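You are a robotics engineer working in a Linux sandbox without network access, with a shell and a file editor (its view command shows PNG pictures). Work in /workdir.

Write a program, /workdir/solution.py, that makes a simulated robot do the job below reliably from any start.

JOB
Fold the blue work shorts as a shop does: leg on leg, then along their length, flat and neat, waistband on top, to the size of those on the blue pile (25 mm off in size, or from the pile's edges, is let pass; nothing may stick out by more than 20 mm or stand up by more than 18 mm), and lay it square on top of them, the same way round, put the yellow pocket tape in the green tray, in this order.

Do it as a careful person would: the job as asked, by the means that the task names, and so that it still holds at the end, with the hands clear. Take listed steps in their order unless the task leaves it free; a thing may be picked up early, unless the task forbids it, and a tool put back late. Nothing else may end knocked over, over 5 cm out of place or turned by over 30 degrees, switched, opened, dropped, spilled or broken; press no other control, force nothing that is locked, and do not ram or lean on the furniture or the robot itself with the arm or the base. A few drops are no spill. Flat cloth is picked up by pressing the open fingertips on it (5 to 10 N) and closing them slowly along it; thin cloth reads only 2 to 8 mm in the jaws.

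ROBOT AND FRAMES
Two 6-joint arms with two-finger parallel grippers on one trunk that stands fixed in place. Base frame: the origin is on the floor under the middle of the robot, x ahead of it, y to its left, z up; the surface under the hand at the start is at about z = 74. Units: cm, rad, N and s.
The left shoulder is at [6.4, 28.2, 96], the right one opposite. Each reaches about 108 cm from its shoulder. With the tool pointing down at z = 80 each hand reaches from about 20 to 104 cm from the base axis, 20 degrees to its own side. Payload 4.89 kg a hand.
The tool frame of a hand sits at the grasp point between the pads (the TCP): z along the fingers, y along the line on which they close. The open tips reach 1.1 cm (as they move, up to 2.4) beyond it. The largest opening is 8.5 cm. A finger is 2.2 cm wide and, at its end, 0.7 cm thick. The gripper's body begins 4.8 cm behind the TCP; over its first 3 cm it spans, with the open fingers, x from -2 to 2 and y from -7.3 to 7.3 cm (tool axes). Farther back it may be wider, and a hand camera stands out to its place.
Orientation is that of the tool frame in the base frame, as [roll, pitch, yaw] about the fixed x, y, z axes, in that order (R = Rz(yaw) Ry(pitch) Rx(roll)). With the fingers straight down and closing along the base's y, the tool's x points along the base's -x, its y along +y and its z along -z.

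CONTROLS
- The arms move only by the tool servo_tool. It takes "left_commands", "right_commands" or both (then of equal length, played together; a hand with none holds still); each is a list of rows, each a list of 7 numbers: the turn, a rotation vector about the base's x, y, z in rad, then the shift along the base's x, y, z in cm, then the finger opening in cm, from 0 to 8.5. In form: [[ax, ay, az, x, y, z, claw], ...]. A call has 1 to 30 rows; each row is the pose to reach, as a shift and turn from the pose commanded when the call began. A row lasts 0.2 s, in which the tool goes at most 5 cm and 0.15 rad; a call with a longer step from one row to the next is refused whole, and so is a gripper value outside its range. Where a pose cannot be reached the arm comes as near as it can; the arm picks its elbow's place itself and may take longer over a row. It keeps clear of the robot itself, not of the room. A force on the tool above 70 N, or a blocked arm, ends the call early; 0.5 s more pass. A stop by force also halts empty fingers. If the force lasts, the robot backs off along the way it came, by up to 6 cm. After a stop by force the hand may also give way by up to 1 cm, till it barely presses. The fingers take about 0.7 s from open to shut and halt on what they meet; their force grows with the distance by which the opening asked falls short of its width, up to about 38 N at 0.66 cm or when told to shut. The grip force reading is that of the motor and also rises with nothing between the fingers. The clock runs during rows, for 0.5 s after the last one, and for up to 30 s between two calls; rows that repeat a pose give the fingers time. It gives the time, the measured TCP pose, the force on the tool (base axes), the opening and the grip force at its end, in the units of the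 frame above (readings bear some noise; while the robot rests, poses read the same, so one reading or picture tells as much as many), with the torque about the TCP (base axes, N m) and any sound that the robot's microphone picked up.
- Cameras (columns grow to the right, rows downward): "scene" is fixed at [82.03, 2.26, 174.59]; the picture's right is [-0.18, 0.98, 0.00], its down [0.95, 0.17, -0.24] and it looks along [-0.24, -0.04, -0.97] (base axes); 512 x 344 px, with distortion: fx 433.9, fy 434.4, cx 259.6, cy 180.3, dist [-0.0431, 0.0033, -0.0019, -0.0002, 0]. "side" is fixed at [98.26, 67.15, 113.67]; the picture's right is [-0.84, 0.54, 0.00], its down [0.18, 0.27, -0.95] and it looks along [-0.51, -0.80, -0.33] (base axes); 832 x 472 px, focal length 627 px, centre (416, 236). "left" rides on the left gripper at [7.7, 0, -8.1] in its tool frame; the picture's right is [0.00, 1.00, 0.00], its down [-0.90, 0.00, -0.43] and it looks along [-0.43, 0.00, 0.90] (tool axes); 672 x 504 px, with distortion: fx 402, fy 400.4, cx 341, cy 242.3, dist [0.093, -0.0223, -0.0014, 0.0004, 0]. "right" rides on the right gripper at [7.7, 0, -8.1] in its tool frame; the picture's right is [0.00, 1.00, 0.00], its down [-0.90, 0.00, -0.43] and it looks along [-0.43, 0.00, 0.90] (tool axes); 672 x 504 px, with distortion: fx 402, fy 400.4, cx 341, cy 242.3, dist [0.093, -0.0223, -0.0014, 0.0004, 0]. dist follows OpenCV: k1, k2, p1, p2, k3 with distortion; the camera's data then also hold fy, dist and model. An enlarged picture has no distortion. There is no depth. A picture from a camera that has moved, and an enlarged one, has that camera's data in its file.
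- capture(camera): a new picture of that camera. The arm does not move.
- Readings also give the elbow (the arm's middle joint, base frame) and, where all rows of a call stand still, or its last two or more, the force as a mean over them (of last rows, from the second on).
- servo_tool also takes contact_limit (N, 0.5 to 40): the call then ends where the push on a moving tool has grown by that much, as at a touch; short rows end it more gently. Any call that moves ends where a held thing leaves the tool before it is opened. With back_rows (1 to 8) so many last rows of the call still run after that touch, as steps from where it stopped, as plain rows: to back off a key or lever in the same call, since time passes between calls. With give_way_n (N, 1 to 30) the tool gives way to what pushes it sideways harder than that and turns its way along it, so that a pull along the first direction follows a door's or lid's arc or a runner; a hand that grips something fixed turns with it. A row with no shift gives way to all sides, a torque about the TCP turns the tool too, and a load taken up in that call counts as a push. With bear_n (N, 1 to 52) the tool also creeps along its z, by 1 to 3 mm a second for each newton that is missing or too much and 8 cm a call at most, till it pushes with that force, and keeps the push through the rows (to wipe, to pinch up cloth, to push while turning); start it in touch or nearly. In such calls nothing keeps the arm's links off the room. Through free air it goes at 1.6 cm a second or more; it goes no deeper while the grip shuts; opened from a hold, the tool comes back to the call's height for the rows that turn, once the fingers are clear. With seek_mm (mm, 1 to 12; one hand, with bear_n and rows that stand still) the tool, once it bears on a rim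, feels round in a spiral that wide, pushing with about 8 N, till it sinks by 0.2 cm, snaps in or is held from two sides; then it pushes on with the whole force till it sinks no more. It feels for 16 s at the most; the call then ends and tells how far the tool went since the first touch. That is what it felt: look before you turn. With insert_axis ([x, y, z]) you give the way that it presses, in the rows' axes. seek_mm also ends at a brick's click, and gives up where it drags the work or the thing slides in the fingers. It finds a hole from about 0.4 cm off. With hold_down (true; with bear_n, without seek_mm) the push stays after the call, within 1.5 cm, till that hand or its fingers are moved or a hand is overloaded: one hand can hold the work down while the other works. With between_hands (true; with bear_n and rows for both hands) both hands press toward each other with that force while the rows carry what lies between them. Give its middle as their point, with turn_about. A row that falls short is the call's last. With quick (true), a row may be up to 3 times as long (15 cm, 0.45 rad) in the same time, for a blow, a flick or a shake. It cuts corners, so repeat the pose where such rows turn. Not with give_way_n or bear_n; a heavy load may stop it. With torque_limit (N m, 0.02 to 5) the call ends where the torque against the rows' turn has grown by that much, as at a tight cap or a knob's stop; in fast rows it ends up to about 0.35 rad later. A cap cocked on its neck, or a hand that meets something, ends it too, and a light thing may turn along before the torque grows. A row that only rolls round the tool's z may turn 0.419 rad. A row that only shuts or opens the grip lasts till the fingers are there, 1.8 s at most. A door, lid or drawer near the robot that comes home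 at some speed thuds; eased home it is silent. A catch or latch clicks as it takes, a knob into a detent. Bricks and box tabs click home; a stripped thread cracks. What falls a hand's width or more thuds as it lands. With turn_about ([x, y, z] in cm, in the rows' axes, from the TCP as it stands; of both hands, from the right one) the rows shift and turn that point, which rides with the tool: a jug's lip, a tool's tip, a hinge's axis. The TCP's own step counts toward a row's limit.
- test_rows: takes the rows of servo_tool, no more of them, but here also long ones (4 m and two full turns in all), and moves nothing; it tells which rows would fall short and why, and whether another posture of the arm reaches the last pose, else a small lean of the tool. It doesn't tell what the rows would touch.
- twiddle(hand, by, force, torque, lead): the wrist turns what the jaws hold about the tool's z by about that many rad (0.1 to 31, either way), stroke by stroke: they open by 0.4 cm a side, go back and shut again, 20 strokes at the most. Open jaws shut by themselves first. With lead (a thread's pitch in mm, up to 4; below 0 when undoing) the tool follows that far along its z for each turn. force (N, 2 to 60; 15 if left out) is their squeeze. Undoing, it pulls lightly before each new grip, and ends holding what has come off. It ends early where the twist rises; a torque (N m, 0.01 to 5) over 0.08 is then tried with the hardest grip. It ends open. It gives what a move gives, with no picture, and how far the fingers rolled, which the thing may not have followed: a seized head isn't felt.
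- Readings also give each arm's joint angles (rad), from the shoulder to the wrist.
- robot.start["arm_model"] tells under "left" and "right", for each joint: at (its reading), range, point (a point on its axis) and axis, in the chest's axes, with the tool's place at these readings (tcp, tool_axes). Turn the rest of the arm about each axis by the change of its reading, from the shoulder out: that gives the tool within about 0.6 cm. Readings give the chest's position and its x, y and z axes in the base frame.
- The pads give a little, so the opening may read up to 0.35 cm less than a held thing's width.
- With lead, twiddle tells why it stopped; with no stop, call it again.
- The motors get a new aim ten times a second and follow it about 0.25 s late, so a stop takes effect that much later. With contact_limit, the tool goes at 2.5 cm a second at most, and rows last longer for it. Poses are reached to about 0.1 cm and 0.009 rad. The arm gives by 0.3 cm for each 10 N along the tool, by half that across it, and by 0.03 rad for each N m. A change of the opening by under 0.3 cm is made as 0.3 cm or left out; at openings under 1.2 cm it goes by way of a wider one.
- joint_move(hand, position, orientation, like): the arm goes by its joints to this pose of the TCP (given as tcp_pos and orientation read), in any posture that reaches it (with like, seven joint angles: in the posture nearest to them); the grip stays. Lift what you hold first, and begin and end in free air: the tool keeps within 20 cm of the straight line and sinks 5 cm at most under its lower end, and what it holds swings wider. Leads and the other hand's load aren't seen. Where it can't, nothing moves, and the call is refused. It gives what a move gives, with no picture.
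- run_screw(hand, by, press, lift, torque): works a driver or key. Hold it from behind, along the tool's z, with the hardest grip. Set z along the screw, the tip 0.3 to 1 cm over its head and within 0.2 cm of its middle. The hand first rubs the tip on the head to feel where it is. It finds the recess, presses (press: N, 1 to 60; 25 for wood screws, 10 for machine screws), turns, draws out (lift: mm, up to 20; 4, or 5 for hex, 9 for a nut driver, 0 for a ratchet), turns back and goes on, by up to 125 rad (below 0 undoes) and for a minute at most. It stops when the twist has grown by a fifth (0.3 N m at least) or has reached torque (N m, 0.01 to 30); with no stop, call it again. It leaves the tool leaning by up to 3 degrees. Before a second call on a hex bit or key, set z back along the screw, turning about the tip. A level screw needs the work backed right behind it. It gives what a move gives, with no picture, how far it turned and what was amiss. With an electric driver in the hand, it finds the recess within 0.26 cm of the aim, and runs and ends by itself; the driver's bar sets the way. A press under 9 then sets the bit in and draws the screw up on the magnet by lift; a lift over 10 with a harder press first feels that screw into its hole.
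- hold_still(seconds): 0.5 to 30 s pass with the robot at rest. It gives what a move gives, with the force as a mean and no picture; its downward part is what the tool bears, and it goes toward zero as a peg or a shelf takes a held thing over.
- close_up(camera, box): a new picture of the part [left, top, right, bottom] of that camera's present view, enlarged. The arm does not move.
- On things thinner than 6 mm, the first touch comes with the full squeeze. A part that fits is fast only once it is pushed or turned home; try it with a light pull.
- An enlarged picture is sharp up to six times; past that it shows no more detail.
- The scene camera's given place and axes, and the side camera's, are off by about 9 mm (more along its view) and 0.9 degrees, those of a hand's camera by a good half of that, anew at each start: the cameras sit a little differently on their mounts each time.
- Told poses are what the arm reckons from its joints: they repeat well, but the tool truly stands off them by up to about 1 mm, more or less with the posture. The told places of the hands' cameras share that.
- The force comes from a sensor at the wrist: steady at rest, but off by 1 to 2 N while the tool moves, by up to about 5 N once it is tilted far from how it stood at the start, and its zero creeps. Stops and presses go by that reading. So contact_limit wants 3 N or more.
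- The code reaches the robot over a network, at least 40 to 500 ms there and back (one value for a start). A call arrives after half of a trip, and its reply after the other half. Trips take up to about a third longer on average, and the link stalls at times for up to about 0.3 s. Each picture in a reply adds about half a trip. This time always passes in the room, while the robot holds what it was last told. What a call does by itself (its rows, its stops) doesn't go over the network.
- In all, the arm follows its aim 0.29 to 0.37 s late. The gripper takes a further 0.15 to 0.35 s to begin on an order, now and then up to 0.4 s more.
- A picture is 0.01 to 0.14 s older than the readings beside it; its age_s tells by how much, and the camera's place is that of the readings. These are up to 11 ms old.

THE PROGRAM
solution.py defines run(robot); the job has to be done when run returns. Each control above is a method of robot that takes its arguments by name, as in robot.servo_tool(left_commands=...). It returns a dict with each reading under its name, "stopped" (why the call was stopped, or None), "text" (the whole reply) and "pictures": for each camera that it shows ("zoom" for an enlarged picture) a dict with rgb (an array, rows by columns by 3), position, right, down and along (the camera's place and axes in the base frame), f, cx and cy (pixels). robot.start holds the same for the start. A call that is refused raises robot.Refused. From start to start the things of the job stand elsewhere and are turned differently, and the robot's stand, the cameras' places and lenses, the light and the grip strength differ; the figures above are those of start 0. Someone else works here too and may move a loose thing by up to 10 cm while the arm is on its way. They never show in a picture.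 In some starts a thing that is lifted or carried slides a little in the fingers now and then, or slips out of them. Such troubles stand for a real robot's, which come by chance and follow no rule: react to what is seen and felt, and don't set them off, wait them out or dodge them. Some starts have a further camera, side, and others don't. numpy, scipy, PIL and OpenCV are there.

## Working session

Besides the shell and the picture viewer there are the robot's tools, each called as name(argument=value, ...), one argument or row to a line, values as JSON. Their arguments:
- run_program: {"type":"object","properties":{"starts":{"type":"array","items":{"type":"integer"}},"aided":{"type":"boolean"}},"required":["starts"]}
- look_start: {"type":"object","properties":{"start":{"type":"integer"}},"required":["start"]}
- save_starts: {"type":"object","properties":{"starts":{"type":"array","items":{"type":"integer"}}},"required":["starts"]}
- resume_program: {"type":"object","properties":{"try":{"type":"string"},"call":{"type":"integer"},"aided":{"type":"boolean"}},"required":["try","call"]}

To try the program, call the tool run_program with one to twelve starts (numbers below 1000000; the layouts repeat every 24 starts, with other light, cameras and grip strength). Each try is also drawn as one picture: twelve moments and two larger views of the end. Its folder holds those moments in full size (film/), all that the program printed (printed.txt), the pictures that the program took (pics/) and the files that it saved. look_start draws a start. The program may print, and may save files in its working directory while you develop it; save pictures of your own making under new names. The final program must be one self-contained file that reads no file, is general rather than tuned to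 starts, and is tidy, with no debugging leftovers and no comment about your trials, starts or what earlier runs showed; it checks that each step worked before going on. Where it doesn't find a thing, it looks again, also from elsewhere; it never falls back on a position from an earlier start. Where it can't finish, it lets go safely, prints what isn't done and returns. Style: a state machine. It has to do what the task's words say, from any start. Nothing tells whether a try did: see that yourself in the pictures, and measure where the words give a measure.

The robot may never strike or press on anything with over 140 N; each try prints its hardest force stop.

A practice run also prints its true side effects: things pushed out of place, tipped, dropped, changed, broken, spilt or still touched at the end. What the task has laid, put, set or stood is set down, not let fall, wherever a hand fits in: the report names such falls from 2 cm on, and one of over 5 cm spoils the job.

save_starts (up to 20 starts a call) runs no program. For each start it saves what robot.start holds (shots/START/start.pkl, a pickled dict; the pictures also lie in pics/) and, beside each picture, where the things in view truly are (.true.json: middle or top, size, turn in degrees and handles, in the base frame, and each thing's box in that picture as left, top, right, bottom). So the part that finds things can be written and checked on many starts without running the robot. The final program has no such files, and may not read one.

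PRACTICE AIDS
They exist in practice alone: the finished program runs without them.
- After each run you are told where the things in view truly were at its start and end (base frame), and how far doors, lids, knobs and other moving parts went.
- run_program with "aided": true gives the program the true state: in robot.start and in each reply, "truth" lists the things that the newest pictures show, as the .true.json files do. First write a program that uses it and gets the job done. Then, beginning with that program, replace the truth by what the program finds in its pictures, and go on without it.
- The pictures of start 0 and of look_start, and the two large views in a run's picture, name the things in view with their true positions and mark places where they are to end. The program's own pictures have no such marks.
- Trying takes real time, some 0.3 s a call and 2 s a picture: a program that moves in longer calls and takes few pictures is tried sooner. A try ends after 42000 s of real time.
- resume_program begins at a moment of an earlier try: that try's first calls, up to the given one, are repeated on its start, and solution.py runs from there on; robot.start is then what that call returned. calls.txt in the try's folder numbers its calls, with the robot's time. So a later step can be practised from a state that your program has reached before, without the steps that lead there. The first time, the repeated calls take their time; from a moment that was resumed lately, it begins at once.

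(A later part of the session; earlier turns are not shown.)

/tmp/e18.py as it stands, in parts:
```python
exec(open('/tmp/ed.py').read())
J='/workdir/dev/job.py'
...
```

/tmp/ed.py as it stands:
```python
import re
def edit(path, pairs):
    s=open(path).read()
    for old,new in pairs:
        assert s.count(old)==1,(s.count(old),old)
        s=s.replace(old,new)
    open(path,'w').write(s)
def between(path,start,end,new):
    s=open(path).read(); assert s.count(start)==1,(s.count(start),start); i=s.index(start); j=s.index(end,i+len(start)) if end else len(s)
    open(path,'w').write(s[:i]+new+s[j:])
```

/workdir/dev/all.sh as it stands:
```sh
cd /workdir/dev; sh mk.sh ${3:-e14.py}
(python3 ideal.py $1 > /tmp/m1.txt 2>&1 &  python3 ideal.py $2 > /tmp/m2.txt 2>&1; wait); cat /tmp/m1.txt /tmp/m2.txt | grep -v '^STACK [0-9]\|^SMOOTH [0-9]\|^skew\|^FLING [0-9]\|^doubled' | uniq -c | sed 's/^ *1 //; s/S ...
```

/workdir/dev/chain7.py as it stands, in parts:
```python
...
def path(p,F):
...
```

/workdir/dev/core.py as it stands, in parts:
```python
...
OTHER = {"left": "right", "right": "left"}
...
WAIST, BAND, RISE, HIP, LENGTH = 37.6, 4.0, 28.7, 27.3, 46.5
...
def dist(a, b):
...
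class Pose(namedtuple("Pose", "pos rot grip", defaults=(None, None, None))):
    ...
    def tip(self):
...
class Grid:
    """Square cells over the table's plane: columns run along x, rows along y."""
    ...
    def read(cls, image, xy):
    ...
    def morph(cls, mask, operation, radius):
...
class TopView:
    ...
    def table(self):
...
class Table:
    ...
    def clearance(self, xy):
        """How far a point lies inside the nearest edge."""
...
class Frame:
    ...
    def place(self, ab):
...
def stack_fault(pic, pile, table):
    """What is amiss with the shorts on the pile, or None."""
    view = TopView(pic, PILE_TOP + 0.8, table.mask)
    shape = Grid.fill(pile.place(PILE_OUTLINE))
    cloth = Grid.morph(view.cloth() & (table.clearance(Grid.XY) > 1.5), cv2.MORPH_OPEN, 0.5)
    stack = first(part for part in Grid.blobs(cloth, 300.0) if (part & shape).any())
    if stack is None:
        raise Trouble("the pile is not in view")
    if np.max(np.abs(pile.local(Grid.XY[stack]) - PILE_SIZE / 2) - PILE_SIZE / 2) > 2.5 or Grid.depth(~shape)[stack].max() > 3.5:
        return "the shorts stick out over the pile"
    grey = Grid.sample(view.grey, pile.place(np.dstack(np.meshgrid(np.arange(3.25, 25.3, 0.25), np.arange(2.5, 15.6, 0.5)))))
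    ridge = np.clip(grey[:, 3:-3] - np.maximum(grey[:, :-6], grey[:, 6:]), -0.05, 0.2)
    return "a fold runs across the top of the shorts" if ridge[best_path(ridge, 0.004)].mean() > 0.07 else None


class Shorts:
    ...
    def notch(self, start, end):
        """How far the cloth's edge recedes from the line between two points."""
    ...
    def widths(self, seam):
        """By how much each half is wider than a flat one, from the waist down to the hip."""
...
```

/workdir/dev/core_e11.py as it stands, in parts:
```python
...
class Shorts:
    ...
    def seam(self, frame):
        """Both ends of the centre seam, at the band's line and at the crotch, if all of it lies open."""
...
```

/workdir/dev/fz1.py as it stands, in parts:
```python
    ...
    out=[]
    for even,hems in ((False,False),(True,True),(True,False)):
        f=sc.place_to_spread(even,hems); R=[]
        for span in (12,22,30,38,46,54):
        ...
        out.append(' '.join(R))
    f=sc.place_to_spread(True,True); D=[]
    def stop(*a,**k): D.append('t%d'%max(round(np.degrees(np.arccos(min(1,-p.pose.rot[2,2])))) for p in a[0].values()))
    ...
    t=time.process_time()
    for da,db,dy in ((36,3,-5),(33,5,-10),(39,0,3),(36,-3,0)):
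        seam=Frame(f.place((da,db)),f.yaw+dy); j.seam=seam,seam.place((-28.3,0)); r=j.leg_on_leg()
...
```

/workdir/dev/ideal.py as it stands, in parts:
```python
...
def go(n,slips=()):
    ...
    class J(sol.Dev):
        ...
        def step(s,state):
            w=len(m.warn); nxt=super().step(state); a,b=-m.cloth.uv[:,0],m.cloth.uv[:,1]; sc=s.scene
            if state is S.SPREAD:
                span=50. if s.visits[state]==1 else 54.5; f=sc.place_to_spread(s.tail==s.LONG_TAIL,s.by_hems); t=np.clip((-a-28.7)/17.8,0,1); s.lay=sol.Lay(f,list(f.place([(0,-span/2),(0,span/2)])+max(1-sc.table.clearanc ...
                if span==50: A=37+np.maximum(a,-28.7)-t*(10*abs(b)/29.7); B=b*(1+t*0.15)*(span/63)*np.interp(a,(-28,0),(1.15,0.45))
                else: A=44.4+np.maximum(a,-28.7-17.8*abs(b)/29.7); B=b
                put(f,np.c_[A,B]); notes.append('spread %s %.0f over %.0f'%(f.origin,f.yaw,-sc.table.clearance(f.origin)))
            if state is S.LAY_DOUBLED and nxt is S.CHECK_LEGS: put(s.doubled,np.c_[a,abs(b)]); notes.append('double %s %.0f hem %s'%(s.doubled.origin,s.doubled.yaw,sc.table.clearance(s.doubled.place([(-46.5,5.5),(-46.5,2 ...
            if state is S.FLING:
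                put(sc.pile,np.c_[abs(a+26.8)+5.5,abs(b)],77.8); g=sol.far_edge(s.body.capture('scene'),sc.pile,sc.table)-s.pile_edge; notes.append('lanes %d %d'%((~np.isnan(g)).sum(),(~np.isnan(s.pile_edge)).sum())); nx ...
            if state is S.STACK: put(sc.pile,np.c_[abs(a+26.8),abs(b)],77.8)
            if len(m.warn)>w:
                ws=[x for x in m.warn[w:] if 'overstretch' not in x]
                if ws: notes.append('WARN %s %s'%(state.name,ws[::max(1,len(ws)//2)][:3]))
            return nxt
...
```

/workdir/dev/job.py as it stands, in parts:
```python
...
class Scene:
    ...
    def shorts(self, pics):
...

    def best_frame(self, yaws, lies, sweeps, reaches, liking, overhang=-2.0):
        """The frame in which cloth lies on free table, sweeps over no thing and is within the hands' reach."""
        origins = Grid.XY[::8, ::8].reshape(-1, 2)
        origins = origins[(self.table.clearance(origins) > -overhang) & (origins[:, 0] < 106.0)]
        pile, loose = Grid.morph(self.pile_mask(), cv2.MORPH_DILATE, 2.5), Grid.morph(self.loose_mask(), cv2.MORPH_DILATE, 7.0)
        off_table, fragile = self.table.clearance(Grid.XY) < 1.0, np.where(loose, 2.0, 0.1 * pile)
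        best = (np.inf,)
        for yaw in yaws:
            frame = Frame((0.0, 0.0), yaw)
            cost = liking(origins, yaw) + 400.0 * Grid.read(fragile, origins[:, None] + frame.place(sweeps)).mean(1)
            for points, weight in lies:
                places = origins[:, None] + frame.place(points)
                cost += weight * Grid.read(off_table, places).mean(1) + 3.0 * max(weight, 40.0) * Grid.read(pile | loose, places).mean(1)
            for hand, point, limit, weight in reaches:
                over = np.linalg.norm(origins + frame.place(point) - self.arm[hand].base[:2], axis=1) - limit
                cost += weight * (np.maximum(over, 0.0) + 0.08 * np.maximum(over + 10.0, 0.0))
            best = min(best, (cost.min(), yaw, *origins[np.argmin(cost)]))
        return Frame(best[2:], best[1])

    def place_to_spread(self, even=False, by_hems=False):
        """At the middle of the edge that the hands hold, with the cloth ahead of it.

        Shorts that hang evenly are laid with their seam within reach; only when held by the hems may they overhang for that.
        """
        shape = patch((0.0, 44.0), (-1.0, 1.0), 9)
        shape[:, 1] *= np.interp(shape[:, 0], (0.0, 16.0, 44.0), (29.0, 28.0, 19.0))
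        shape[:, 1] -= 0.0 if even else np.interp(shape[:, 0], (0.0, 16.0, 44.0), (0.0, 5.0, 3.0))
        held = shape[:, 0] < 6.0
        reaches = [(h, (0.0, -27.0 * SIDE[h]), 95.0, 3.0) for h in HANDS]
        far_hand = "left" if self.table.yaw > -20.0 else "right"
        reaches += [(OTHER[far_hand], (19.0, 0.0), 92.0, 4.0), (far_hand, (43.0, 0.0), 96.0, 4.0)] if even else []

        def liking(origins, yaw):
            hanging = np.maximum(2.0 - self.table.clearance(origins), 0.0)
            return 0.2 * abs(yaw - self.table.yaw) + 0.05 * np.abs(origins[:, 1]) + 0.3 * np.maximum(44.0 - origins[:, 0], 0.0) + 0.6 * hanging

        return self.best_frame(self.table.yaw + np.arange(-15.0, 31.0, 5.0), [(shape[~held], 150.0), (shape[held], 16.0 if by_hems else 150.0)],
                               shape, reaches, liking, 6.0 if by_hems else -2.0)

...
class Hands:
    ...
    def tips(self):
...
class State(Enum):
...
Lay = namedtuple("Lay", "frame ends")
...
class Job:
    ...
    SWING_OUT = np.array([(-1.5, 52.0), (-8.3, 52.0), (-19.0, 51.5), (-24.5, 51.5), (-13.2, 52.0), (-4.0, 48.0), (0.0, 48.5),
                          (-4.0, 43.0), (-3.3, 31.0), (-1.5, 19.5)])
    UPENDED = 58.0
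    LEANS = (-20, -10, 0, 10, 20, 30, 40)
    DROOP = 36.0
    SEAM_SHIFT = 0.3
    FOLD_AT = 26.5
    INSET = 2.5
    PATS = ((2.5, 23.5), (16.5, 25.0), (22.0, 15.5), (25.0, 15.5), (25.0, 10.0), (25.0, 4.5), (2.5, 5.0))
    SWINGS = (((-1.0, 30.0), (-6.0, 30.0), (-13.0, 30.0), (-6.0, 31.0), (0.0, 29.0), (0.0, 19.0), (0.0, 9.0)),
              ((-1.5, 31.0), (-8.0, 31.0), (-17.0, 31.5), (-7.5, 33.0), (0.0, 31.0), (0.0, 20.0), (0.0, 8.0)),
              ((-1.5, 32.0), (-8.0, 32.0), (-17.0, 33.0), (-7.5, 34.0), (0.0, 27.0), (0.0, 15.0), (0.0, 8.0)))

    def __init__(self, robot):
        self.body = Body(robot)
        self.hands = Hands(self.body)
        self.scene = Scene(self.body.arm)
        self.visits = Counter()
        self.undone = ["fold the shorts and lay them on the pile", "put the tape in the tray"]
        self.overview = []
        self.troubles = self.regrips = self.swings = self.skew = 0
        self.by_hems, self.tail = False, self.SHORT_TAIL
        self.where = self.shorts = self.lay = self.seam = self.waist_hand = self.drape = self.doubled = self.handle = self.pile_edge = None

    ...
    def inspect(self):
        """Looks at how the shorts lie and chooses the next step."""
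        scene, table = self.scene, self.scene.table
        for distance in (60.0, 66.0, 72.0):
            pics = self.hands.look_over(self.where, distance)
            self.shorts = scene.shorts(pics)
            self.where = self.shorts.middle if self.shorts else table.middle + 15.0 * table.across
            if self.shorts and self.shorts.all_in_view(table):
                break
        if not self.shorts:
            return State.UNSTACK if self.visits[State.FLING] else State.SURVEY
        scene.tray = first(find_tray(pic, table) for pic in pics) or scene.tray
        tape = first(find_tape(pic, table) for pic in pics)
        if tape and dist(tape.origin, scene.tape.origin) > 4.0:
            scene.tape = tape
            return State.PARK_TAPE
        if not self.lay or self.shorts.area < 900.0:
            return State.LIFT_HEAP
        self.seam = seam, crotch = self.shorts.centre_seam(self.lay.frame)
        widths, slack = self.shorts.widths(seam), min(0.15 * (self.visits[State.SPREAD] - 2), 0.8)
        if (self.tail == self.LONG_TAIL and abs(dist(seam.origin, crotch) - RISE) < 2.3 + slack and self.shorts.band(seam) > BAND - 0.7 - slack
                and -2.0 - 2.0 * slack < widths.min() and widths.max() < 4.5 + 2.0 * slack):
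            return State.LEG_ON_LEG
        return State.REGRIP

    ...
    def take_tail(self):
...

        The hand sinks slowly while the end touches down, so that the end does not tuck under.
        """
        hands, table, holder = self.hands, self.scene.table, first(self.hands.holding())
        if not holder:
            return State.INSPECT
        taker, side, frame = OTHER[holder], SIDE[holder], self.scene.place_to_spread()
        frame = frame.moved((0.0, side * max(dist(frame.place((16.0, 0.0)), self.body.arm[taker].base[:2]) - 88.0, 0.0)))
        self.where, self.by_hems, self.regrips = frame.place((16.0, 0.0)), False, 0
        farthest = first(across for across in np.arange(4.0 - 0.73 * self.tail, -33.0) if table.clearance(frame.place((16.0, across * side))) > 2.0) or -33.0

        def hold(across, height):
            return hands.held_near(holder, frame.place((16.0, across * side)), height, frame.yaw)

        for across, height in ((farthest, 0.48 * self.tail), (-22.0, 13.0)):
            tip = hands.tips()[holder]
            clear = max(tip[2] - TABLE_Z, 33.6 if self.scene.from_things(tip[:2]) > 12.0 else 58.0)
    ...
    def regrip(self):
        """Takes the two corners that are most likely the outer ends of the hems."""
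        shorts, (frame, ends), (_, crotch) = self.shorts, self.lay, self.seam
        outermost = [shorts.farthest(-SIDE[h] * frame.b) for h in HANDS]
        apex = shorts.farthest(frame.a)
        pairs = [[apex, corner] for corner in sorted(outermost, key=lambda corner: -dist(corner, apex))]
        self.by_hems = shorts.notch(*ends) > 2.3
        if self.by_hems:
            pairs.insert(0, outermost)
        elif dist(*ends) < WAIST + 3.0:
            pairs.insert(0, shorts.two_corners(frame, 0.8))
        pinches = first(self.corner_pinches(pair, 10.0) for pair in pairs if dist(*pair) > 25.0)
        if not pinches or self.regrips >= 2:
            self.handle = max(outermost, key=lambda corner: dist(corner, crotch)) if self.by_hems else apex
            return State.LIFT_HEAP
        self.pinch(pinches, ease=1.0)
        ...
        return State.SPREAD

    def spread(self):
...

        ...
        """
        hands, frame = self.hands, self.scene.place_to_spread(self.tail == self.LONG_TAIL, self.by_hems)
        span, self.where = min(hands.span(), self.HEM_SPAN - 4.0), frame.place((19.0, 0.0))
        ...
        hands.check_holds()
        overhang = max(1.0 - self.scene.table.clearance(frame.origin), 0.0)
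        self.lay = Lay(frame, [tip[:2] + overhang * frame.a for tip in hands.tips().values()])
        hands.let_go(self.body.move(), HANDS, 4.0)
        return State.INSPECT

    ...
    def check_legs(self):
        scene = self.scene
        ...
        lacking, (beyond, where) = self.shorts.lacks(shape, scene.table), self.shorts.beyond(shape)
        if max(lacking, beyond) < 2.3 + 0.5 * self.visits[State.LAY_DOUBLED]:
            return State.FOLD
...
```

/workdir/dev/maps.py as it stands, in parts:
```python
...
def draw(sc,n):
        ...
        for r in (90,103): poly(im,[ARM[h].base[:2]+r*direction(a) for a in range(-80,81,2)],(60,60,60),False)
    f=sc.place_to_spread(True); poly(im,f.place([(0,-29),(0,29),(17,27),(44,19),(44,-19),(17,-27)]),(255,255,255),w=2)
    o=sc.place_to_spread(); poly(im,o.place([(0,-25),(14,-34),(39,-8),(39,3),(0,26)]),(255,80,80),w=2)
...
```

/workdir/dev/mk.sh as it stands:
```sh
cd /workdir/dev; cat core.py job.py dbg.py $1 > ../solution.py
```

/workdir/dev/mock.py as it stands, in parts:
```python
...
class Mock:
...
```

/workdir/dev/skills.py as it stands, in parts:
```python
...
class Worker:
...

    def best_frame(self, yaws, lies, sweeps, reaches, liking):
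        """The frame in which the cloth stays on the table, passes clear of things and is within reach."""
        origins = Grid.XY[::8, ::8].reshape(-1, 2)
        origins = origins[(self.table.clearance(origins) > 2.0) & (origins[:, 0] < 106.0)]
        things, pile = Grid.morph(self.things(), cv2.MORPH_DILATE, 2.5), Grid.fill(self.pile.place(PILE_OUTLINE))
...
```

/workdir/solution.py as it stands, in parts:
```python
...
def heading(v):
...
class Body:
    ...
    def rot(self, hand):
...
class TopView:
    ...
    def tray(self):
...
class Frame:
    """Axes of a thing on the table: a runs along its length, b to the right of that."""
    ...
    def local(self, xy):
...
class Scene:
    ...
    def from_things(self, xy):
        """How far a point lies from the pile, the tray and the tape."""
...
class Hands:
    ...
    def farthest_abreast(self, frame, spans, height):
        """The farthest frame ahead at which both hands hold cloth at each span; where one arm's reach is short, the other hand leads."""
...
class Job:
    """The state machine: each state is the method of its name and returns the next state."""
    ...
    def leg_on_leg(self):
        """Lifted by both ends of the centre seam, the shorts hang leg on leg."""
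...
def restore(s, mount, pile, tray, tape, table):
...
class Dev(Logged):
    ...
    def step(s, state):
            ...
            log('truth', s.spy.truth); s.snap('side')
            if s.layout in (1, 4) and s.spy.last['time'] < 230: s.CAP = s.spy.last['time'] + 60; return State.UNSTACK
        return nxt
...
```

```bash
cd /workdir/dev; python3 - <<'EOF'
exec(open('/tmp/ed.py').read())
edit('job.py',[
("def best_frame(self, yaws, lies, sweeps, reaches, liking, overhang=-2.0):","def best_frame(self, yaws, lies, sweeps, reaches, liking):"),
("(self.table.clearance(origins) > -overhang)","(self.table.clearance(origins) > 2.0)"),
("def place_to_spread(self, even=False, by_hems=False):","def place_to_spread(self, even=False):"),
("""        \"\"\"At the middle of the edge that the hands hold, with the cloth ahead of it.

        Shorts that hang evenly are laid with their seam within reach; only when held by the hems may they overhang for that.
        \"\"\"
""","""        \"\"\"At the middle of the edge that the hands hold, with the cloth ahead of it and, if it hangs evenly, its seam within reach.\"\"\"
"""),
("        held = shape[:, 0] < 6.0\n",""),
("(OTHER[far_hand], (19.0, 0.0), 92.0, 4.0), (far_hand, (43.0, 0.0), 96.0, 4.0)","(OTHER[far_hand], (14.0, 0.0), 92.0, 4.0), (far_hand, (38.0, 0.0), 96.0, 4.0)"),
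("""            hanging = np.maximum(2.0 - self.table.clearance(origins), 0.0)
            return 0.2 * abs(yaw - self.table.yaw) + 0.05 * np.abs(origins[:, 1]) + 0.3 * np.maximum(44.0 - origins[:, 0], 0.0) + 0.6 * hanging
""","""            cramped = 0.3 * np.maximum(44.0 - origins[:, 0], 0.0) + 0.6 * np.maximum(4.0 - self.table.clearance(origins), 0.0)
            return 0.2 * abs(yaw - self.table.yaw) + 0.05 * np.abs(origins[:, 1]) + cramped
"""),
("""[(shape[~held], 150.0), (shape[held], 16.0 if by_hems else 150.0)],
                               shape, reaches, liking, 6.0 if by_hems else -2.0)""","""[(shape, 200.0)], shape, reaches, liking)"""),
("self.scene.place_to_spread(self.tail == self.LONG_TAIL, self.by_hems)","self.scene.place_to_spread(self.tail == self.LONG_TAIL)"),
("""        overhang = max(1.0 - self.scene.table.clearance(frame.origin), 0.0)
        self.lay = Lay(frame, [tip[:2] + overhang * frame.a for tip in hands.tips().values()])
""","""        self.lay = Lay(frame, [tip[:2] for tip in hands.tips().values()])
"""),
("widths.min() and widths.max() < 4.5","widths.min() and widths[:, :2].max() < 4.5"),
("< 2.3 + 0.5 * self.visits[State.LAY_DOUBLED]","< 3.1 + 0.4 * self.visits[State.LAY_DOUBLED]"),
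("(16.5, 25.0), (22.0","(16.5, 25.0), (16.5, 27.0), (22.0"),
("        self.by_hems, self.tail = False, self.SHORT_TAIL\n","        self.tail = self.SHORT_TAIL\n"),
("self.where, self.by_hems, self.regrips = frame.place((16.0, 0.0)), False, 0","self.where, self.regrips = frame.place((16.0, 0.0)), 0"),
("shorts, (frame, ends), (_, crotch) = self.shorts, self.lay, self.seam","shorts, (frame, ends), (seam, crotch) = self.shorts, self.lay, self.seam"),
("""        self.by_hems = shorts.notch(*ends) > 2.3
        if self.by_hems:""","""        by_hems = shorts.notch(*ends) > 2.3 and (self.tail == self.SHORT_TAIL or abs(dist(seam.origin, crotch) - RISE) < 4.5)
        if by_hems:"""),
("if self.by_hems else apex","if by_hems else apex"),
])
edit('core.py',[
("""    cloth = Grid.morph(view.cloth() & (table.clearance(Grid.XY) > 1.5), cv2.MORPH_OPEN, 0.5)
    stack =""","""    unshaded = view.blue > 0.5 * np.median(view.blue[shape])
    cloth = Grid.morph(view.cloth() & unshaded & (table.clearance(Grid.XY) > 1.5), cv2.MORPH_OPEN, 0.5)
    stack ="""),
])
edit('ideal.py',[("sc.place_to_spread(s.tail==s.LONG_TAIL,s.by_hems)","sc.place_to_spread(s.tail==s.LONG_TAIL)"),("+max(1-sc.table.clearance(f.origin),0)*f.a","")])
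edit('fz1.py',[("for even,hems in ((False,False),(True,True),(True,False)):\n        f=sc.place_to_spread(even,hems); R=[]","for even in (False,True):\n        f=sc.place_to_spread(even); R=['%s %.0f c%.0f:'%(f.origin,f.yaw,sc.table.clearance(f.origin))]"),
("sc.place_to_spread(True,True)","sc.place_to_spread(True)"),("((36,3,-5),(33,5,-10),(39,0,3),(36,-3,0))","((36,3,-5),(32,5,-10),(41,0,3),(39,-3,0))")])
EOF
grep -n by_hems job.py; cp e18.py e19.py; sh mk.sh e19.py; (python3 fz1.py 2,14,5,9,20,23,7,8,6,11,21,0 > /tmp/f1.txt 2>&1 & python3 fz1.py 1,3,4,10,12,13,15,16,17,18,19,22 > /tmp/f2.txt 2>&1; wait); cat /tmp/f1.txt /tmp/f2.txt
```

```text
765:        by_hems = shorts.notch(*ends) > 2.3 and (self.tail == self.SHORT_TAIL or abs(dist(seam.origin, crotch) - RISE) < 4.5)
766:        if by_hems:
772:            self.handle = max(outermost, key=lambda corner: dist(corner, crotch)) if by_hems else apex
2 [67. 18.] 0 c5: 28/-10 31/-10 34/-10 36/-10 36/-10 36 | [65. 18.] 15 c3: 25/-20!1 28/-20 31/-20!1 34/-20 36/-20 37/-20 || t20L[97, 32] run50 t10L[97, 32] run50 t30L[97, 32] run50 t20L[97, 32] run50 cpu 1.1
14 [61. 20.] 0 c4: 34/-20 37/-20 37/-10 38 40 42 | [59. 24.] 0 c2: 32/-20!3 37/-20!1 37/-10 38 40 42 || t10L[105, 30] run50 t10L[105, 30] run50 t20L[105, 30] run50 t20L[105, 30] run50 cpu 1.4
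5 [61. 10.] 0 c4: 37 38 40 42 43 44 | [59. 14.] 0 c2: 37 38 40 43 43 44 || t10L[105, 26] run50 t10L[105, 26] run50 t30L[105, 26] run50 t10L[105, 26] run50 cpu 1.4
9 [61. 10.] 0 c4: 37 38 40 42 43 44 | [59. 14.] 0 c2: 37 38 40 43 43 44 || t10L[105, 22] run50 t10L[105, 22] run50 t30L[105, 22] run50 t10L[105, 22] run50 cpu 1.1
20 [61. 16.] 0 c4: 36/-20 37/-10 38 40 42 43 | [59. 20.] 0 c2: 36/-20 37/-10 38 40 42 43 || t10L[105, 30] run50 t10L[105, 30] run50 t20L[105, 30] run50 t10L[105, 30] run50 cpu 1.1
23 [61.  0.] 0 c4: 40 43 43 44 44 46 | [59. 12.] 0 c2: 37 40 42 43 44 46 || t10L[103, 26] run50 t10L[103, 26] run50 t20L[103, 26] run50 t20L[103, 26] run50 cpu 1.5
7 [71. 14.] -45 c8: 31/20!1 31/20!2 31/20!2 31/20 31/20 31/20 | [71. 20.] -50 c4: 32/20 32/20 32/20 32/20 32/20 32/20!3 || t0R[105, -10] run50 t0R[105, -10] run50 t30R[105, -10] run50 t35R[105, -10] run50 cpu 1.3
8 [71. 14.] -45 c8: 31/20 31/20 31/20 31/20!2 31/20 31/20 | [71. 20.] -50 c4: 32/20 32/20 32/20 32/20!3 32/20 32/20 || t0R[105, -10] run50 t0R[105, -10] run50 t30R[105, -10] run50 t35R[105, -10] run50 cpu 1.3
6 [37. 10.] 0 c15: 46 46 46 46 46 46 | [37. 12.] 0 c15: 46 46 46 46 46 46 || t10L[79, 36] run44 t10L[79, 36] run44 t10L[79, 36] run44 t10L[79, 36] run44 cpu 2.5
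11 [45.  2.] 0 c13: 46 46 46 46 46 46 | [45.  4.] 0 c13: 46 46 46 46 46 46 || t10L[89, 22] run50 t10L[89, 22] run50 t10L[89, 22] run50 t10L[89, 22] run50 cpu 1.4
21 [45. 10.] 0 c13: 46 46 46 46 46 46 | [45. 12.] 0 c13: 46 46 46 46 46 46 || t10L[89, 30] run50 t10L[89, 30] run50 t10L[89, 30] run50 t10L[89, 30] run50 cpu 1.4
0 [57.  8.] 0 c5: 42 43 44 46 46 46 | [55. 12.] 0 c3: 42 44 46 46 46 46 || t10L[99, 28] run50 t10L[99, 28] run50 t10L[99, 28] run50 t10L[99, 28] run50 cpu 1.4
1 [57.  0.] 0 c5: 44 46 46 46 46 46 | [55. 10.] 0 c3: 43 44 46 46 46 46 || t10L[99, 20] run50 t10L[99, 20] run50 t20L[99, 20] run50 t10L[99, 20] run50 cpu 1.6
3 [51.  6.] 0 c4: 46 46 46 46 46 46 | [51. 14.] 0 c4: 44 46 46 46 46 46 || t10L[95, 26] run50 t10L[95, 26] run50 t5L[95, 26] run50 t10L[95, 26] run50 cpu 1.6
4 [57. 18.] 0 c5: 37/-10!1 38 42 43 44 46 | [55. 22.] 0 c3: 37/-10 38 42 43 44 46 || t10L[101, 30] run50 t10L[101, 30] run50 t10L[101, 30] run50 t10L[101, 30] run50 cpu 1.3
10 [57.  4.] 0 c5: 43 44 46 46 46 46 | [55. 10.] 0 c3: 43 44 46 46 46 46 || t10L[99, 24] run50 t10L[99, 24] run50 t20L[99, 24] run50 t10L[99, 24] run50 cpu 1.5
12 [51.  6.] 0 c4: 46 46 46 46 46 46 | [51. 14.] 0 c4: 44 46 46 46 46 46 || t10L[95, 26] run50 t10L[95, 26] run50 t5L[95, 26] run50 t10L[95, 26] run50 cpu 1.4
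13 [51.  6.] 0 c4: 46 46 46 46 46 46 | [51. 14.] 0 c4: 44 46 46 46 46 46 || t10L[95, 26] run50 t10L[95, 26] run50 t5L[95, 26] run50 t10L[95, 26] run50 cpu 1.5
15 [57. 12.] 0 c5: 40 42 43 44 46 46 | [55. 16.] 0 c3: 38 42 44 46 46 46 || t10L[99, 30] run50 t10L[99, 30] run50 t10L[99, 30] run50 t10L[99, 30] run50 cpu 1.3
16 [57.  2.] 0 c5: 44 46 46 46 46 46 | [55. 10.] 0 c3: 43 44 46 46 46 46 || t10L[99, 22] run50 t10L[99, 22] run50 t20L[99, 22] run50 t10L[99, 22] run50 cpu 1.4
17 [51. 14.] 0 c4: 44 46 46 46 46 46 | [51. 18.] 0 c4: 42 44 46 46 46 46 || t10L[95, 34] run50 t10L[95, 34] run50 t10L[95, 34] run50 t10L[95, 34] run50 cpu 1.4
18 [59. 18.] 0 c7: 37/-20!1 37 38 40 43 43 | [55. 24.] 0 c3: 37/-20 37 40 42 44 46 || t10L[101, 30] run50 t10L[101, 30] run50 t10L[101, 30] run50 t10L[101, 30] run50 cpu 1.2
19 [51.  6.] 0 c4: 46 46 46 46 46 46 | [51. 14.] 0 c4: 44 46 46 46 46 46 || t10L[95, 26] run50 t10L[95, 26] run50 t5L[95, 26] run50 t10L[95, 26] run50 cpu 1.5
22 [57. 16.] 0 c5: 37 40 42 43 44 46 | [55. 20.] 0 c3: 37 40 42 44 46 46 || t10L[99, 30] run50 t10L[99, 30] run50 t10L[99, 30] run50 t10L[99, 30] run50 cpu 1.2
```

```bash
cd /workdir/dev; cat > fz2.py <<'EOF'
"""doubling plans for seams after a spread in given frames"""
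import sys,time
sys.path.insert(0,'/workdir/dev')
from mock import *
os.makedirs('/tmp/mock/x',exist_ok=True); os.chdir('/tmp/mock/x')
spec=importlib.util.spec_from_file_location('sol','/workdir/solution.py'); sol=importlib.util.module_from_spec(spec); spec.loader.exec_module(sol)
globals().update({k:v for k,v in vars(sol).items() if not k.startswith('__')})
n=int(sys.argv[1])
m=Mock(n,None,()); j=Job(m); H=j.hands; sc=j.scene
T=Frame(m.table.mean(0),heading(m.table[1]-m.table[0]))
restore(j,{},(m.pile.origin,m.pile.yaw),(m.tray.origin,m.tray.yaw),m.tray.origin+18*T.b,(T.origin,T.yaw,[30.8,55]))
print('table',T.origin,'pile',m.pile.origin,m.pile.yaw,'tray',m.tray.origin)
for x,y,yaw in eval(sys.argv[2]):
    f=Frame((x,y),yaw); D=[]
    def stop(*a,**k): D.append('t%s'%[round(np.degrees(np.arccos(min(1,-p.pose.rot[2,2])))) for p in a[0].values()])
    j.pinch=stop; j.shorts=type('S',(),{'band':lambda s,x:5.5})()
    for da,db,dy in ((32,6,-10),(36,3,-5),(36,-5,8),(39,0,0),(41,0,0)):
        seam=Frame(f.place((da,db)),f.yaw+dy); j.seam=seam,seam.place((-28.7,0)); r=j.leg_on_leg()
        D[-1:]=[D[-1]+j.waist_hand[0].upper()] if r is State.LAY_DOUBLED else D[-1:]+['NONE']
    try: far=H.farthest_abreast(f,(54,58.),52.); far='%.0f/%.0f'%(f.local(far.origin)[0],far.yaw-f.yaw)
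    except Trouble: far='FAIL'
    print((x,y,yaw),far,np.round(sc.table.clearance(f.place([(0,-29),(0,29)])),1),'things %.0f'%min(sc.from_things(p) for p in f.place([(0,29),(16,28),(30,24),(44,19)])),D,flush=True)
EOF
python3 fz2.py 2 "[(65,18,15),(65,22,0),(65,20,5),(65,18,10),(67,18,10),(64,22,0)]"
```

```text
table [92.8  4.5] pile [ 77.2 -11.4] 16.4 tray [ 70.5 -26. ]
(65, 18, 15) 37/-20 [-4.5 10.6] things 3 ['t[0, 10]L', 't[5, 10]L', 't[0, 10]L', 't[10, 20]L', 't[15, 30]L']
(65, 22, 0) 37/-10 [3.1 3.1] things 4 ['t[0, 10]L', 't[10, 20]L', 't[5, 15]L', 't[15, 30]L', 't[20, 40]L']
(65, 20, 5) 37/-10 [0.5 5.6] things 3 ['t[5, 20]L', 't[10, 20]L', 't[5, 10]L', 't[15, 30]L', 't[20, 40]L']
(65, 18, 10) 37/-20 [-2.   8.1] things 2 ['t[5, 20]L', 't[10, 20]L', 't[5, 10]L', 't[15, 30]L', 't[20, 40]L']
(67, 18, 10) 35/-20 [ 0.  10.1] things 1 ['t[5, 20]L', 't[15, 30]L', 't[10, 20]L', 't[20, 40]L', 't[25, 40]L']
(64, 22, 0) 37/0 [2.1 2.1] things 4 ['t[0, 10]L', 't[5, 20]L', 't[5, 15]L', 't[15, 30]L', 't[20, 40]L']
```

```bash
cd /workdir/dev; python3 - <<'EOF'
exec(open('/tmp/ed.py').read())
edit('job.py',[
("[(shape, 200.0)], shape, reaches, liking)","[(shape, 180.0), (shape[shape[:, 0] < 1.0], 60.0)], shape, reaches, liking)"),
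])
EOF
sh mk.sh e19.py; (python3 fz1.py 2,14,7,20 > /tmp/f1.txt 2>&1 & python3 fz1.py 8,4,18,5 > /tmp/f2.txt 2>&1; wait); cat /tmp/f1.txt /tmp/f2.txt; sh all.sh 2,14,7 10,18,21 e19.py
```

```text
2 [67. 18.] 0 c5: 28/-10 31/-10 34/-10 36/-10 36/-10 36 | [65. 22.] 0 c3: 28/-20!1 32/-20 34/-10 37/-10 37/-10 37/-10 || t30L[97, 32] run50 t10L[97, 32] run50 t40L[97, 32] run50 t30L[97, 32] run50 cpu 0.7
14 [61. 20.] 0 c4: 34/-20 37/-20 37/-10 38 40 42 | [59. 24.] 0 c2: 32/-20!3 37/-20!1 37/-10 38 40 42 || t10L[105, 30] run50 t10L[105, 30] run50 t20L[105, 30] run50 t20L[105, 30] run50 cpu 0.8
7 [71. 14.] -45 c8: 31/20!2 31/20 31/20 31/20 31/20 31/20 | [71. 20.] -50 c4: 32/20 32/20 32/20 32/20!2 32/20 32/20!3 || t0R[105, -10] run50 t0R[105, -10] run50 t30R[105, -10] run50 t35R[105, -10] run50 cpu 1.1
20 [61. 16.] 0 c4: 36/-20 37/-10 38 40 42 43 | [59. 20.] 0 c2: 36/-20 37/-10 38 40 42 43 || t10L[105, 30] run50 t10L[105, 30] run50 t20L[105, 30] run50 t10L[105, 30] run50 cpu 0.8
8 [71. 14.] -45 c8: 31/20 31/20 31/20!1 31/20 31/20 31/20 | [71. 20.] -50 c4: 32/20 32/20 32/20 32/20 32/20 32/20 || t0R[105, -10] run50 t0R[105, -10] run50 t30R[105, -10] run50 t35R[105, -10] run50 cpu 0.9
4 [57. 18.] 0 c5: 37/-10 38 42 43 44 46 | [55. 22.] 0 c3: 37/-10!1 38 42 43 44 46 || t10L[101, 30] run50 t10L[101, 30] run50 t10L[101, 30] run50 t10L[101, 30] run50 cpu 1.0
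18 [59. 18.] 0 c7: 37/-20 37 38 40 43 43 | [55. 24.] 0 c3: 37/-20 37 40 42 44 46 || t10L[101, 30] run50 t10L[101, 30] run50 t10L[101, 30] run50 t10L[101, 30] run50 cpu 0.9
5 [61. 10.] 0 c4: 37 38 40 42 43 44 | [59. 14.] 0 c2: 37 38 40 43 43 44 || t10L[105, 26] run50 t10L[105, 26] run50 t30L[105, 26] run50 t10L[105, 26] run50 cpu 1.0
time cap
Not done: fold the shorts and lay them on the pile
Not done: put the tape in the tray
.. REGRIP SPREAD INSPECT LEG_ON_LEG REGRIP SPREAD INSPECT LEG_ON_LEG REGRIP LIFT_HEAP TAKE_TAIL SPREAD INSPECT LEG_ON_LEG REGRIP SPREAD INSPECT LEG_ON_LEG REGRIP SPREAD INSPECT LEG_ON_LEG REGRIP LIFT_HEAP TAKE_TAIL SPREAD INSPECT LEG_ON_LEG REGRIP SPREAD INSPECT LEG_ON_LEG REGRIP SPREAD INSPECT LEG_ON_LEG REGRIP LIFT_HEAP TAKE_TAIL SPREAD INSPECT LEG_ON_LEG REGRIP SPREAD INSPECT t 395
## layout 2 reach None | spread [67. 18.] -0 over -5 | spread [65. 22.] -0 over -3 | spread [65. 22.] -0 over -3 | spread [65. 22.] -0 over -3 | spread [65. 22.] -0 over -3 | spread [65. 22.] -0 over -3 | spread [65. 22.] -0 over -3 | spread [65. 22.] -0 over -3 | spread [65. 22.] -0 over -3 | spread [65. 22.] -0 over -3 | spread [65. 22.] -0 over -3
.. REGRIP SPREAD INSPECT REGRIP SPREAD INSPECT REGRIP LIFT_HEAP TAKE_TAIL SPREAD INSPECT REGRIP SPREAD INSPECT OK t 307
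## layout 14 reach 18.0 | spread [61. 20.] 0 over -4 | spread [61. 18.] 0 over -4 | spread [61. 18.] 0 over -4 | spread [61. 18.] 0 over -4 | spread [61. 18.] 0 over -4 | run50 | tilt [25, 40] | double [105.  32.] 0 hem [1.5 1.5] | tilt [0, 0] | lanes 11 11
.. REGRIP SPREAD INSPECT OK t 223
## layout 7 reach 20.0 | spread [71. 18.] -45 over -5 | spread [71. 20.] -50 over -4 | run50 | tilt [0, 25] | double [103.  -6.] -55 hem [-1.7 -5.9] | tilt [0, 0] | lanes 0 0 | WARN STOW_TAPE ['call 99 row 1 gap -3.9', 'call 99 row 2 gap -3.9']
.. REGRIP SPREAD INSPECT OK t 205
## layout 10 reach 18.0 | spread [57.  4.] 0 over -5 | spread [55. 10.] 0 over -3 | run50 | tilt [15, 20] | double [99. 24.] 5 hem [1.4 3.5] | tilt [0, 0] | lanes 8 11
.. REGRIP SPREAD INSPECT OK t 219
## layout 18 reach 20.0 | spread [59. 18.] -0 over -7 | spread [55. 24.] -0 over -3 | run50 | tilt [5, 10] | double [99. 38.] 5 hem [1.3 3.5] | tilt [0, 0] | lanes 11 11
.. REGRIP SPREAD INSPECT OK t 208
## layout 21 reach 18.0 | spread [45. 10.] 0 over -13 | spread [45. 12.] 0 over -13 | run50 | tilt [0, 10] | double [89. 30.] 5 hem [11.2 13.3] | tilt [0, 0] | lanes 5 5
```

```bash
cd /workdir/dev; grep -a '^area\|^mount' /tmp/mock/14/log.txt | cut -c1-420; python3 fz2.py 14 "[(61,18,0),(59,24,0),(61,22,0),(61,24,0)]"
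```

```text
mount {'left': [-0.02, 0.0, -0.02, -0.0, 0.03, -0.02], 'right': [-0.0, 0.17, 0.24, 0.33, -0.05, -0.02]} pile [81.5 -5.6] -10.42522888824601 tray [ 65.5 -26. ] 90.0 tape [62.9 45.3] table [87.8  4.5] 0.0 [30.8 55.2]
area 610.0625 seam None lay None
area 1077.875 seam (array([97.7, 20.2]), -0.08951850122391664, array([69.1, 20.3]), 28.600000000000016, [[-10.9, -10.6, -6.3], [-10.9, -9.5, -5.2]], 'band', 4.000000000000002) lay (array([61., 20.]), 0.0, [array([61., 45.]), array([61., -5.])], 8.042089462280273)
area 1719.9375 seam (array([104.7,  18.3]), -0.01771774426260514, array([76.4, 18.3]), 28.299999999999997, [[-0.2, -1.6, -0.5], [0.3, -0.6, -2.8]], 'band', 3.750000000000009) lay (array([61., 18.]), 0.0, [array([61. , 45.2]), array([61. , -9.2])], 13.133387565612793)
area 1719.6875 seam (array([104.7,  18.3]), -0.01771774426260514, array([76.4, 18.3]), 28.299999999999997, [[-0.2, -1.6, -0.5], [0.3, -0.6, -2.8]], 'band', 3.750000000000009) lay (array([61., 18.]), 0.0, [array([61. , 45.2]), array([61. , -9.2])], 13.132619857788086)
area 1719.9375 seam (array([104.7,  18.3]), -0.01771774426260514, array([76.4, 18.3]), 28.299999999999997, [[-0.2, -1.6, -0.5], [0.3, -0.6, -2.8]], 'band', 3.750000000000009) lay (array([61., 18.]), 0.0, [array([61. , 45.2]), array([61. , -9.2])], 13.133387565612793)
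area 1720.75 seam (array([104.7,  18.3]), -0.01771774426260514, array([76.4, 18.3]), 28.299999999999997, [[-0.2, -1.6, -0.6], [0.3, -0.6, -2.8]], 'band', 3.750000000000009) lay (array([61., 18.]), 0.0, [array([61. , 45.2]), array([61. , -9.2])], 13.133387565612793)
table [87.8  4.5] pile [81.4 -5.6] -10 tray [ 65.5 -26. ]
(61, 18, 0) 42/0 [4.1 4.1] things 1 ['t[0, 10]L', 't[5, 20]L', 't[0, 10]L', 't[10, 20]L', 't[15, 30]L']
(59, 24, 0) 42/0 [2.1 2.1] things 7 ['t[0, 10]L', 't[0, 10]L', 't[0, 10]L', 't[0, 10]L', 't[5, 15]L']
(61, 22, 0) 40/0 [4.1 4.1] things 4 ['t[0, 10]L', 't[0, 10]L', 't[0, 10]L', 't[5, 20]L', 't[10, 20]L']
(61, 24, 0) 40/0 [4.1 4.1] things 5 ['t[0, 10]L', 't[0, 10]L', 't[0, 10]L', 't[5, 15]L', 't[10, 20]L']
```

```bash
cd /workdir/dev; python3 - <<'EOF'
exec(open('/tmp/ed.py').read())
edit('job.py',[
("(OTHER[far_hand], (14.0, 0.0), 92.0, 4.0)","(OTHER[far_hand], (14.0, 0.0), 95.0, 4.0)"),
])
edit('ideal.py',[("else: A=44.4+np.maximum(a,-28.7-17.8*abs(b)/29.7); B=b","else: A=40.+np.where(a>-28.7,a,-28.7-11.3*t*np.clip(abs(b)/22,0,1)); B=b")])
EOF
sh mk.sh e19.py; (python3 fz1.py 2,14,7,20 > /tmp/f1.txt 2>&1 & python3 fz1.py 8,4,18,5 > /tmp/f2.txt 2>&1; wait); cat /tmp/f1.txt /tmp/f2.txt; sh all.sh 2,14,4 20,18,8 e19.py
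```

```text
2 [67. 18.] 0 c5: 28/-10 31/-10 34/-10 36/-10 36/-10 36 | [65. 22.] 0 c3: 28/-20!1 32/-20 34/-10 37/-10 37/-10 37/-10 || t30L[97, 32] run50 t10L[97, 32] run50 t40L[97, 32] run50 t30L[97, 32] run50 cpu 1.2
14 [61. 20.] 0 c4: 34/-20 37/-20 37/-10 38 40 42 | [59. 24.] 0 c2: 32/-20!3 37/-20!1 37/-10 38 40 42 || t10L[105, 30] run50 t10L[105, 30] run50 t20L[105, 30] run50 t20L[105, 30] run50 cpu 1.3
7 [71. 14.] -45 c8: 31/20!2 31/20 31/20 31/20 31/20 31/20 | [71. 20.] -50 c4: 32/20 32/20 32/20 32/20!2 32/20 32/20!3 || t0R[105, -10] run50 t0R[105, -10] run50 t30R[105, -10] run50 t35R[105, -10] run50 cpu 1.3
20 [61. 16.] 0 c4: 36/-20 37/-10 38 40 42 43 | [61. 20.] 0 c4: 34/-20 37/-20!2 37/-10 38 40 42 || t10L[105, 30] run50 t10L[105, 30] run50 t30L[105, 30] run50 t20L[105, 30] run50 cpu 1.1
8 [71. 14.] -45 c8: 31/20 31/20 31/20!1 31/20 31/20 31/20 | [71. 20.] -50 c4: 32/20 32/20 32/20 32/20 32/20 32/20 || t0R[105, -10] run50 t0R[105, -10] run50 t30R[105, -10] run50 t35R[105, -10] run50 cpu 1.3
4 [57. 18.] 0 c5: 37/-10 38 42 43 44 46 | [55. 22.] 0 c3: 37/-10!1 38 42 43 44 46 || t10L[101, 30] run50 t10L[101, 30] run50 t10L[101, 30] run50 t10L[101, 30] run50 cpu 1.1
18 [59. 18.] 0 c7: 37/-20 37 38 40 43 43 | [55. 24.] 0 c3: 37/-20 37 40 42 44 46 || t10L[101, 30] run50 t10L[101, 30] run50 t10L[101, 30] run50 t10L[101, 30] run50 cpu 1.2
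5 [61. 10.] 0 c4: 37 38 40 42 43 44 | [59. 14.] 0 c2: 37 38 40 43 43 44 || t10L[105, 26] run50 t10L[105, 26] run50 t30L[105, 26] run50 t10L[105, 26] run50 cpu 1.4
.. REGRIP SPREAD INSPECT OK t 222
## layout 2 reach 20.0 | spread [67. 18.] -0 over -5 | spread [65. 22.] -0 over -3 | run50 | tilt [20, 40] | double [97. 34.] 5 hem [-10.8  -8.6] | tilt [0, 0] | lanes 0 0
.. REGRIP SPREAD INSPECT OK t 218
## layout 14 reach 18.0 | spread [61. 20.] 0 over -4 | spread [61. 24.] 0 over -4 | run50 | tilt [10, 20] | double [105.  32.] 0 hem [1.5 1.5] | tilt [0, 0] | lanes 11 11
unstack test over
Not done: put the tape in the tray
.. REGRIP SPREAD INSPECT LEG_ON_LEG LAY_DOUBLED CHECK_LEGS FOLD FLING STACK SMOOTH CHECK_STACK UNSTACK TAKE_TAIL SPREAD INSPECT t 243
## layout 4 reach 20.0 | spread [57. 18.] -0 over -5 | spread [55. 22.] -0 over -3 | run50 | tilt [0, 10] | double [99. 38.] 5 hem [1.3 3.5] | tilt [0, 0] | lanes 0 0 | spread [55. 22.] -0 over -3
.. REGRIP SPREAD INSPECT OK t 220
## layout 20 reach 20.0 | spread [61. 18.] 0 over -4 | spread [61. 20.] 0 over -4 | run50 | tilt [10, 20] | double [105.  32.] 0 hem [1.5 1.5] | tilt [0, 0] | lanes 0 0
.. REGRIP SPREAD INSPECT OK t 219
## layout 18 reach 20.0 | spread [59. 18.] -0 over -7 | spread [55. 24.] -0 over -3 | run50 | tilt [0, 10] | double [99. 38.] 5 hem [1.3 3.5] | tilt [0, 0] | lanes 11 11
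.. REGRIP SPREAD INSPECT OK t 212
## layout 8 reach 20.0 | spread [71. 18.] -45 over -5 | spread [71. 20.] -50 over -4 | run50 | tilt [0, 20] | double [103.  -6.] -55 hem [-1.7 -5.9] | tilt [0, 0] | lanes 11 11 | WARN STOW_TAPE ['call 96 row 1 gap -3.9', 'call 96 row 2 gap -3.9']
```

```bash
cd /workdir/dev; python3 - <<'EOF'
exec(open('/tmp/ed.py').read())
edit('e19.py',[("if s.layout in (1, 4) and s.spy.last['time'] < 230: s.CAP = s.spy.last['time'] + 60; return State.UNSTACK","if s.layout in (10, 15) and s.spy.last['time'] < 290: s.CAP = s.spy.last['time'] + 45; return State.UNSTACK")])
EOF
sh mk.sh e19.py; cp core.py core_e19.py; cp job.py job_e19.py; python3 -c "import ast;ast.parse(open('/workdir/solution.py').read())"
```

```text
(no output)
```

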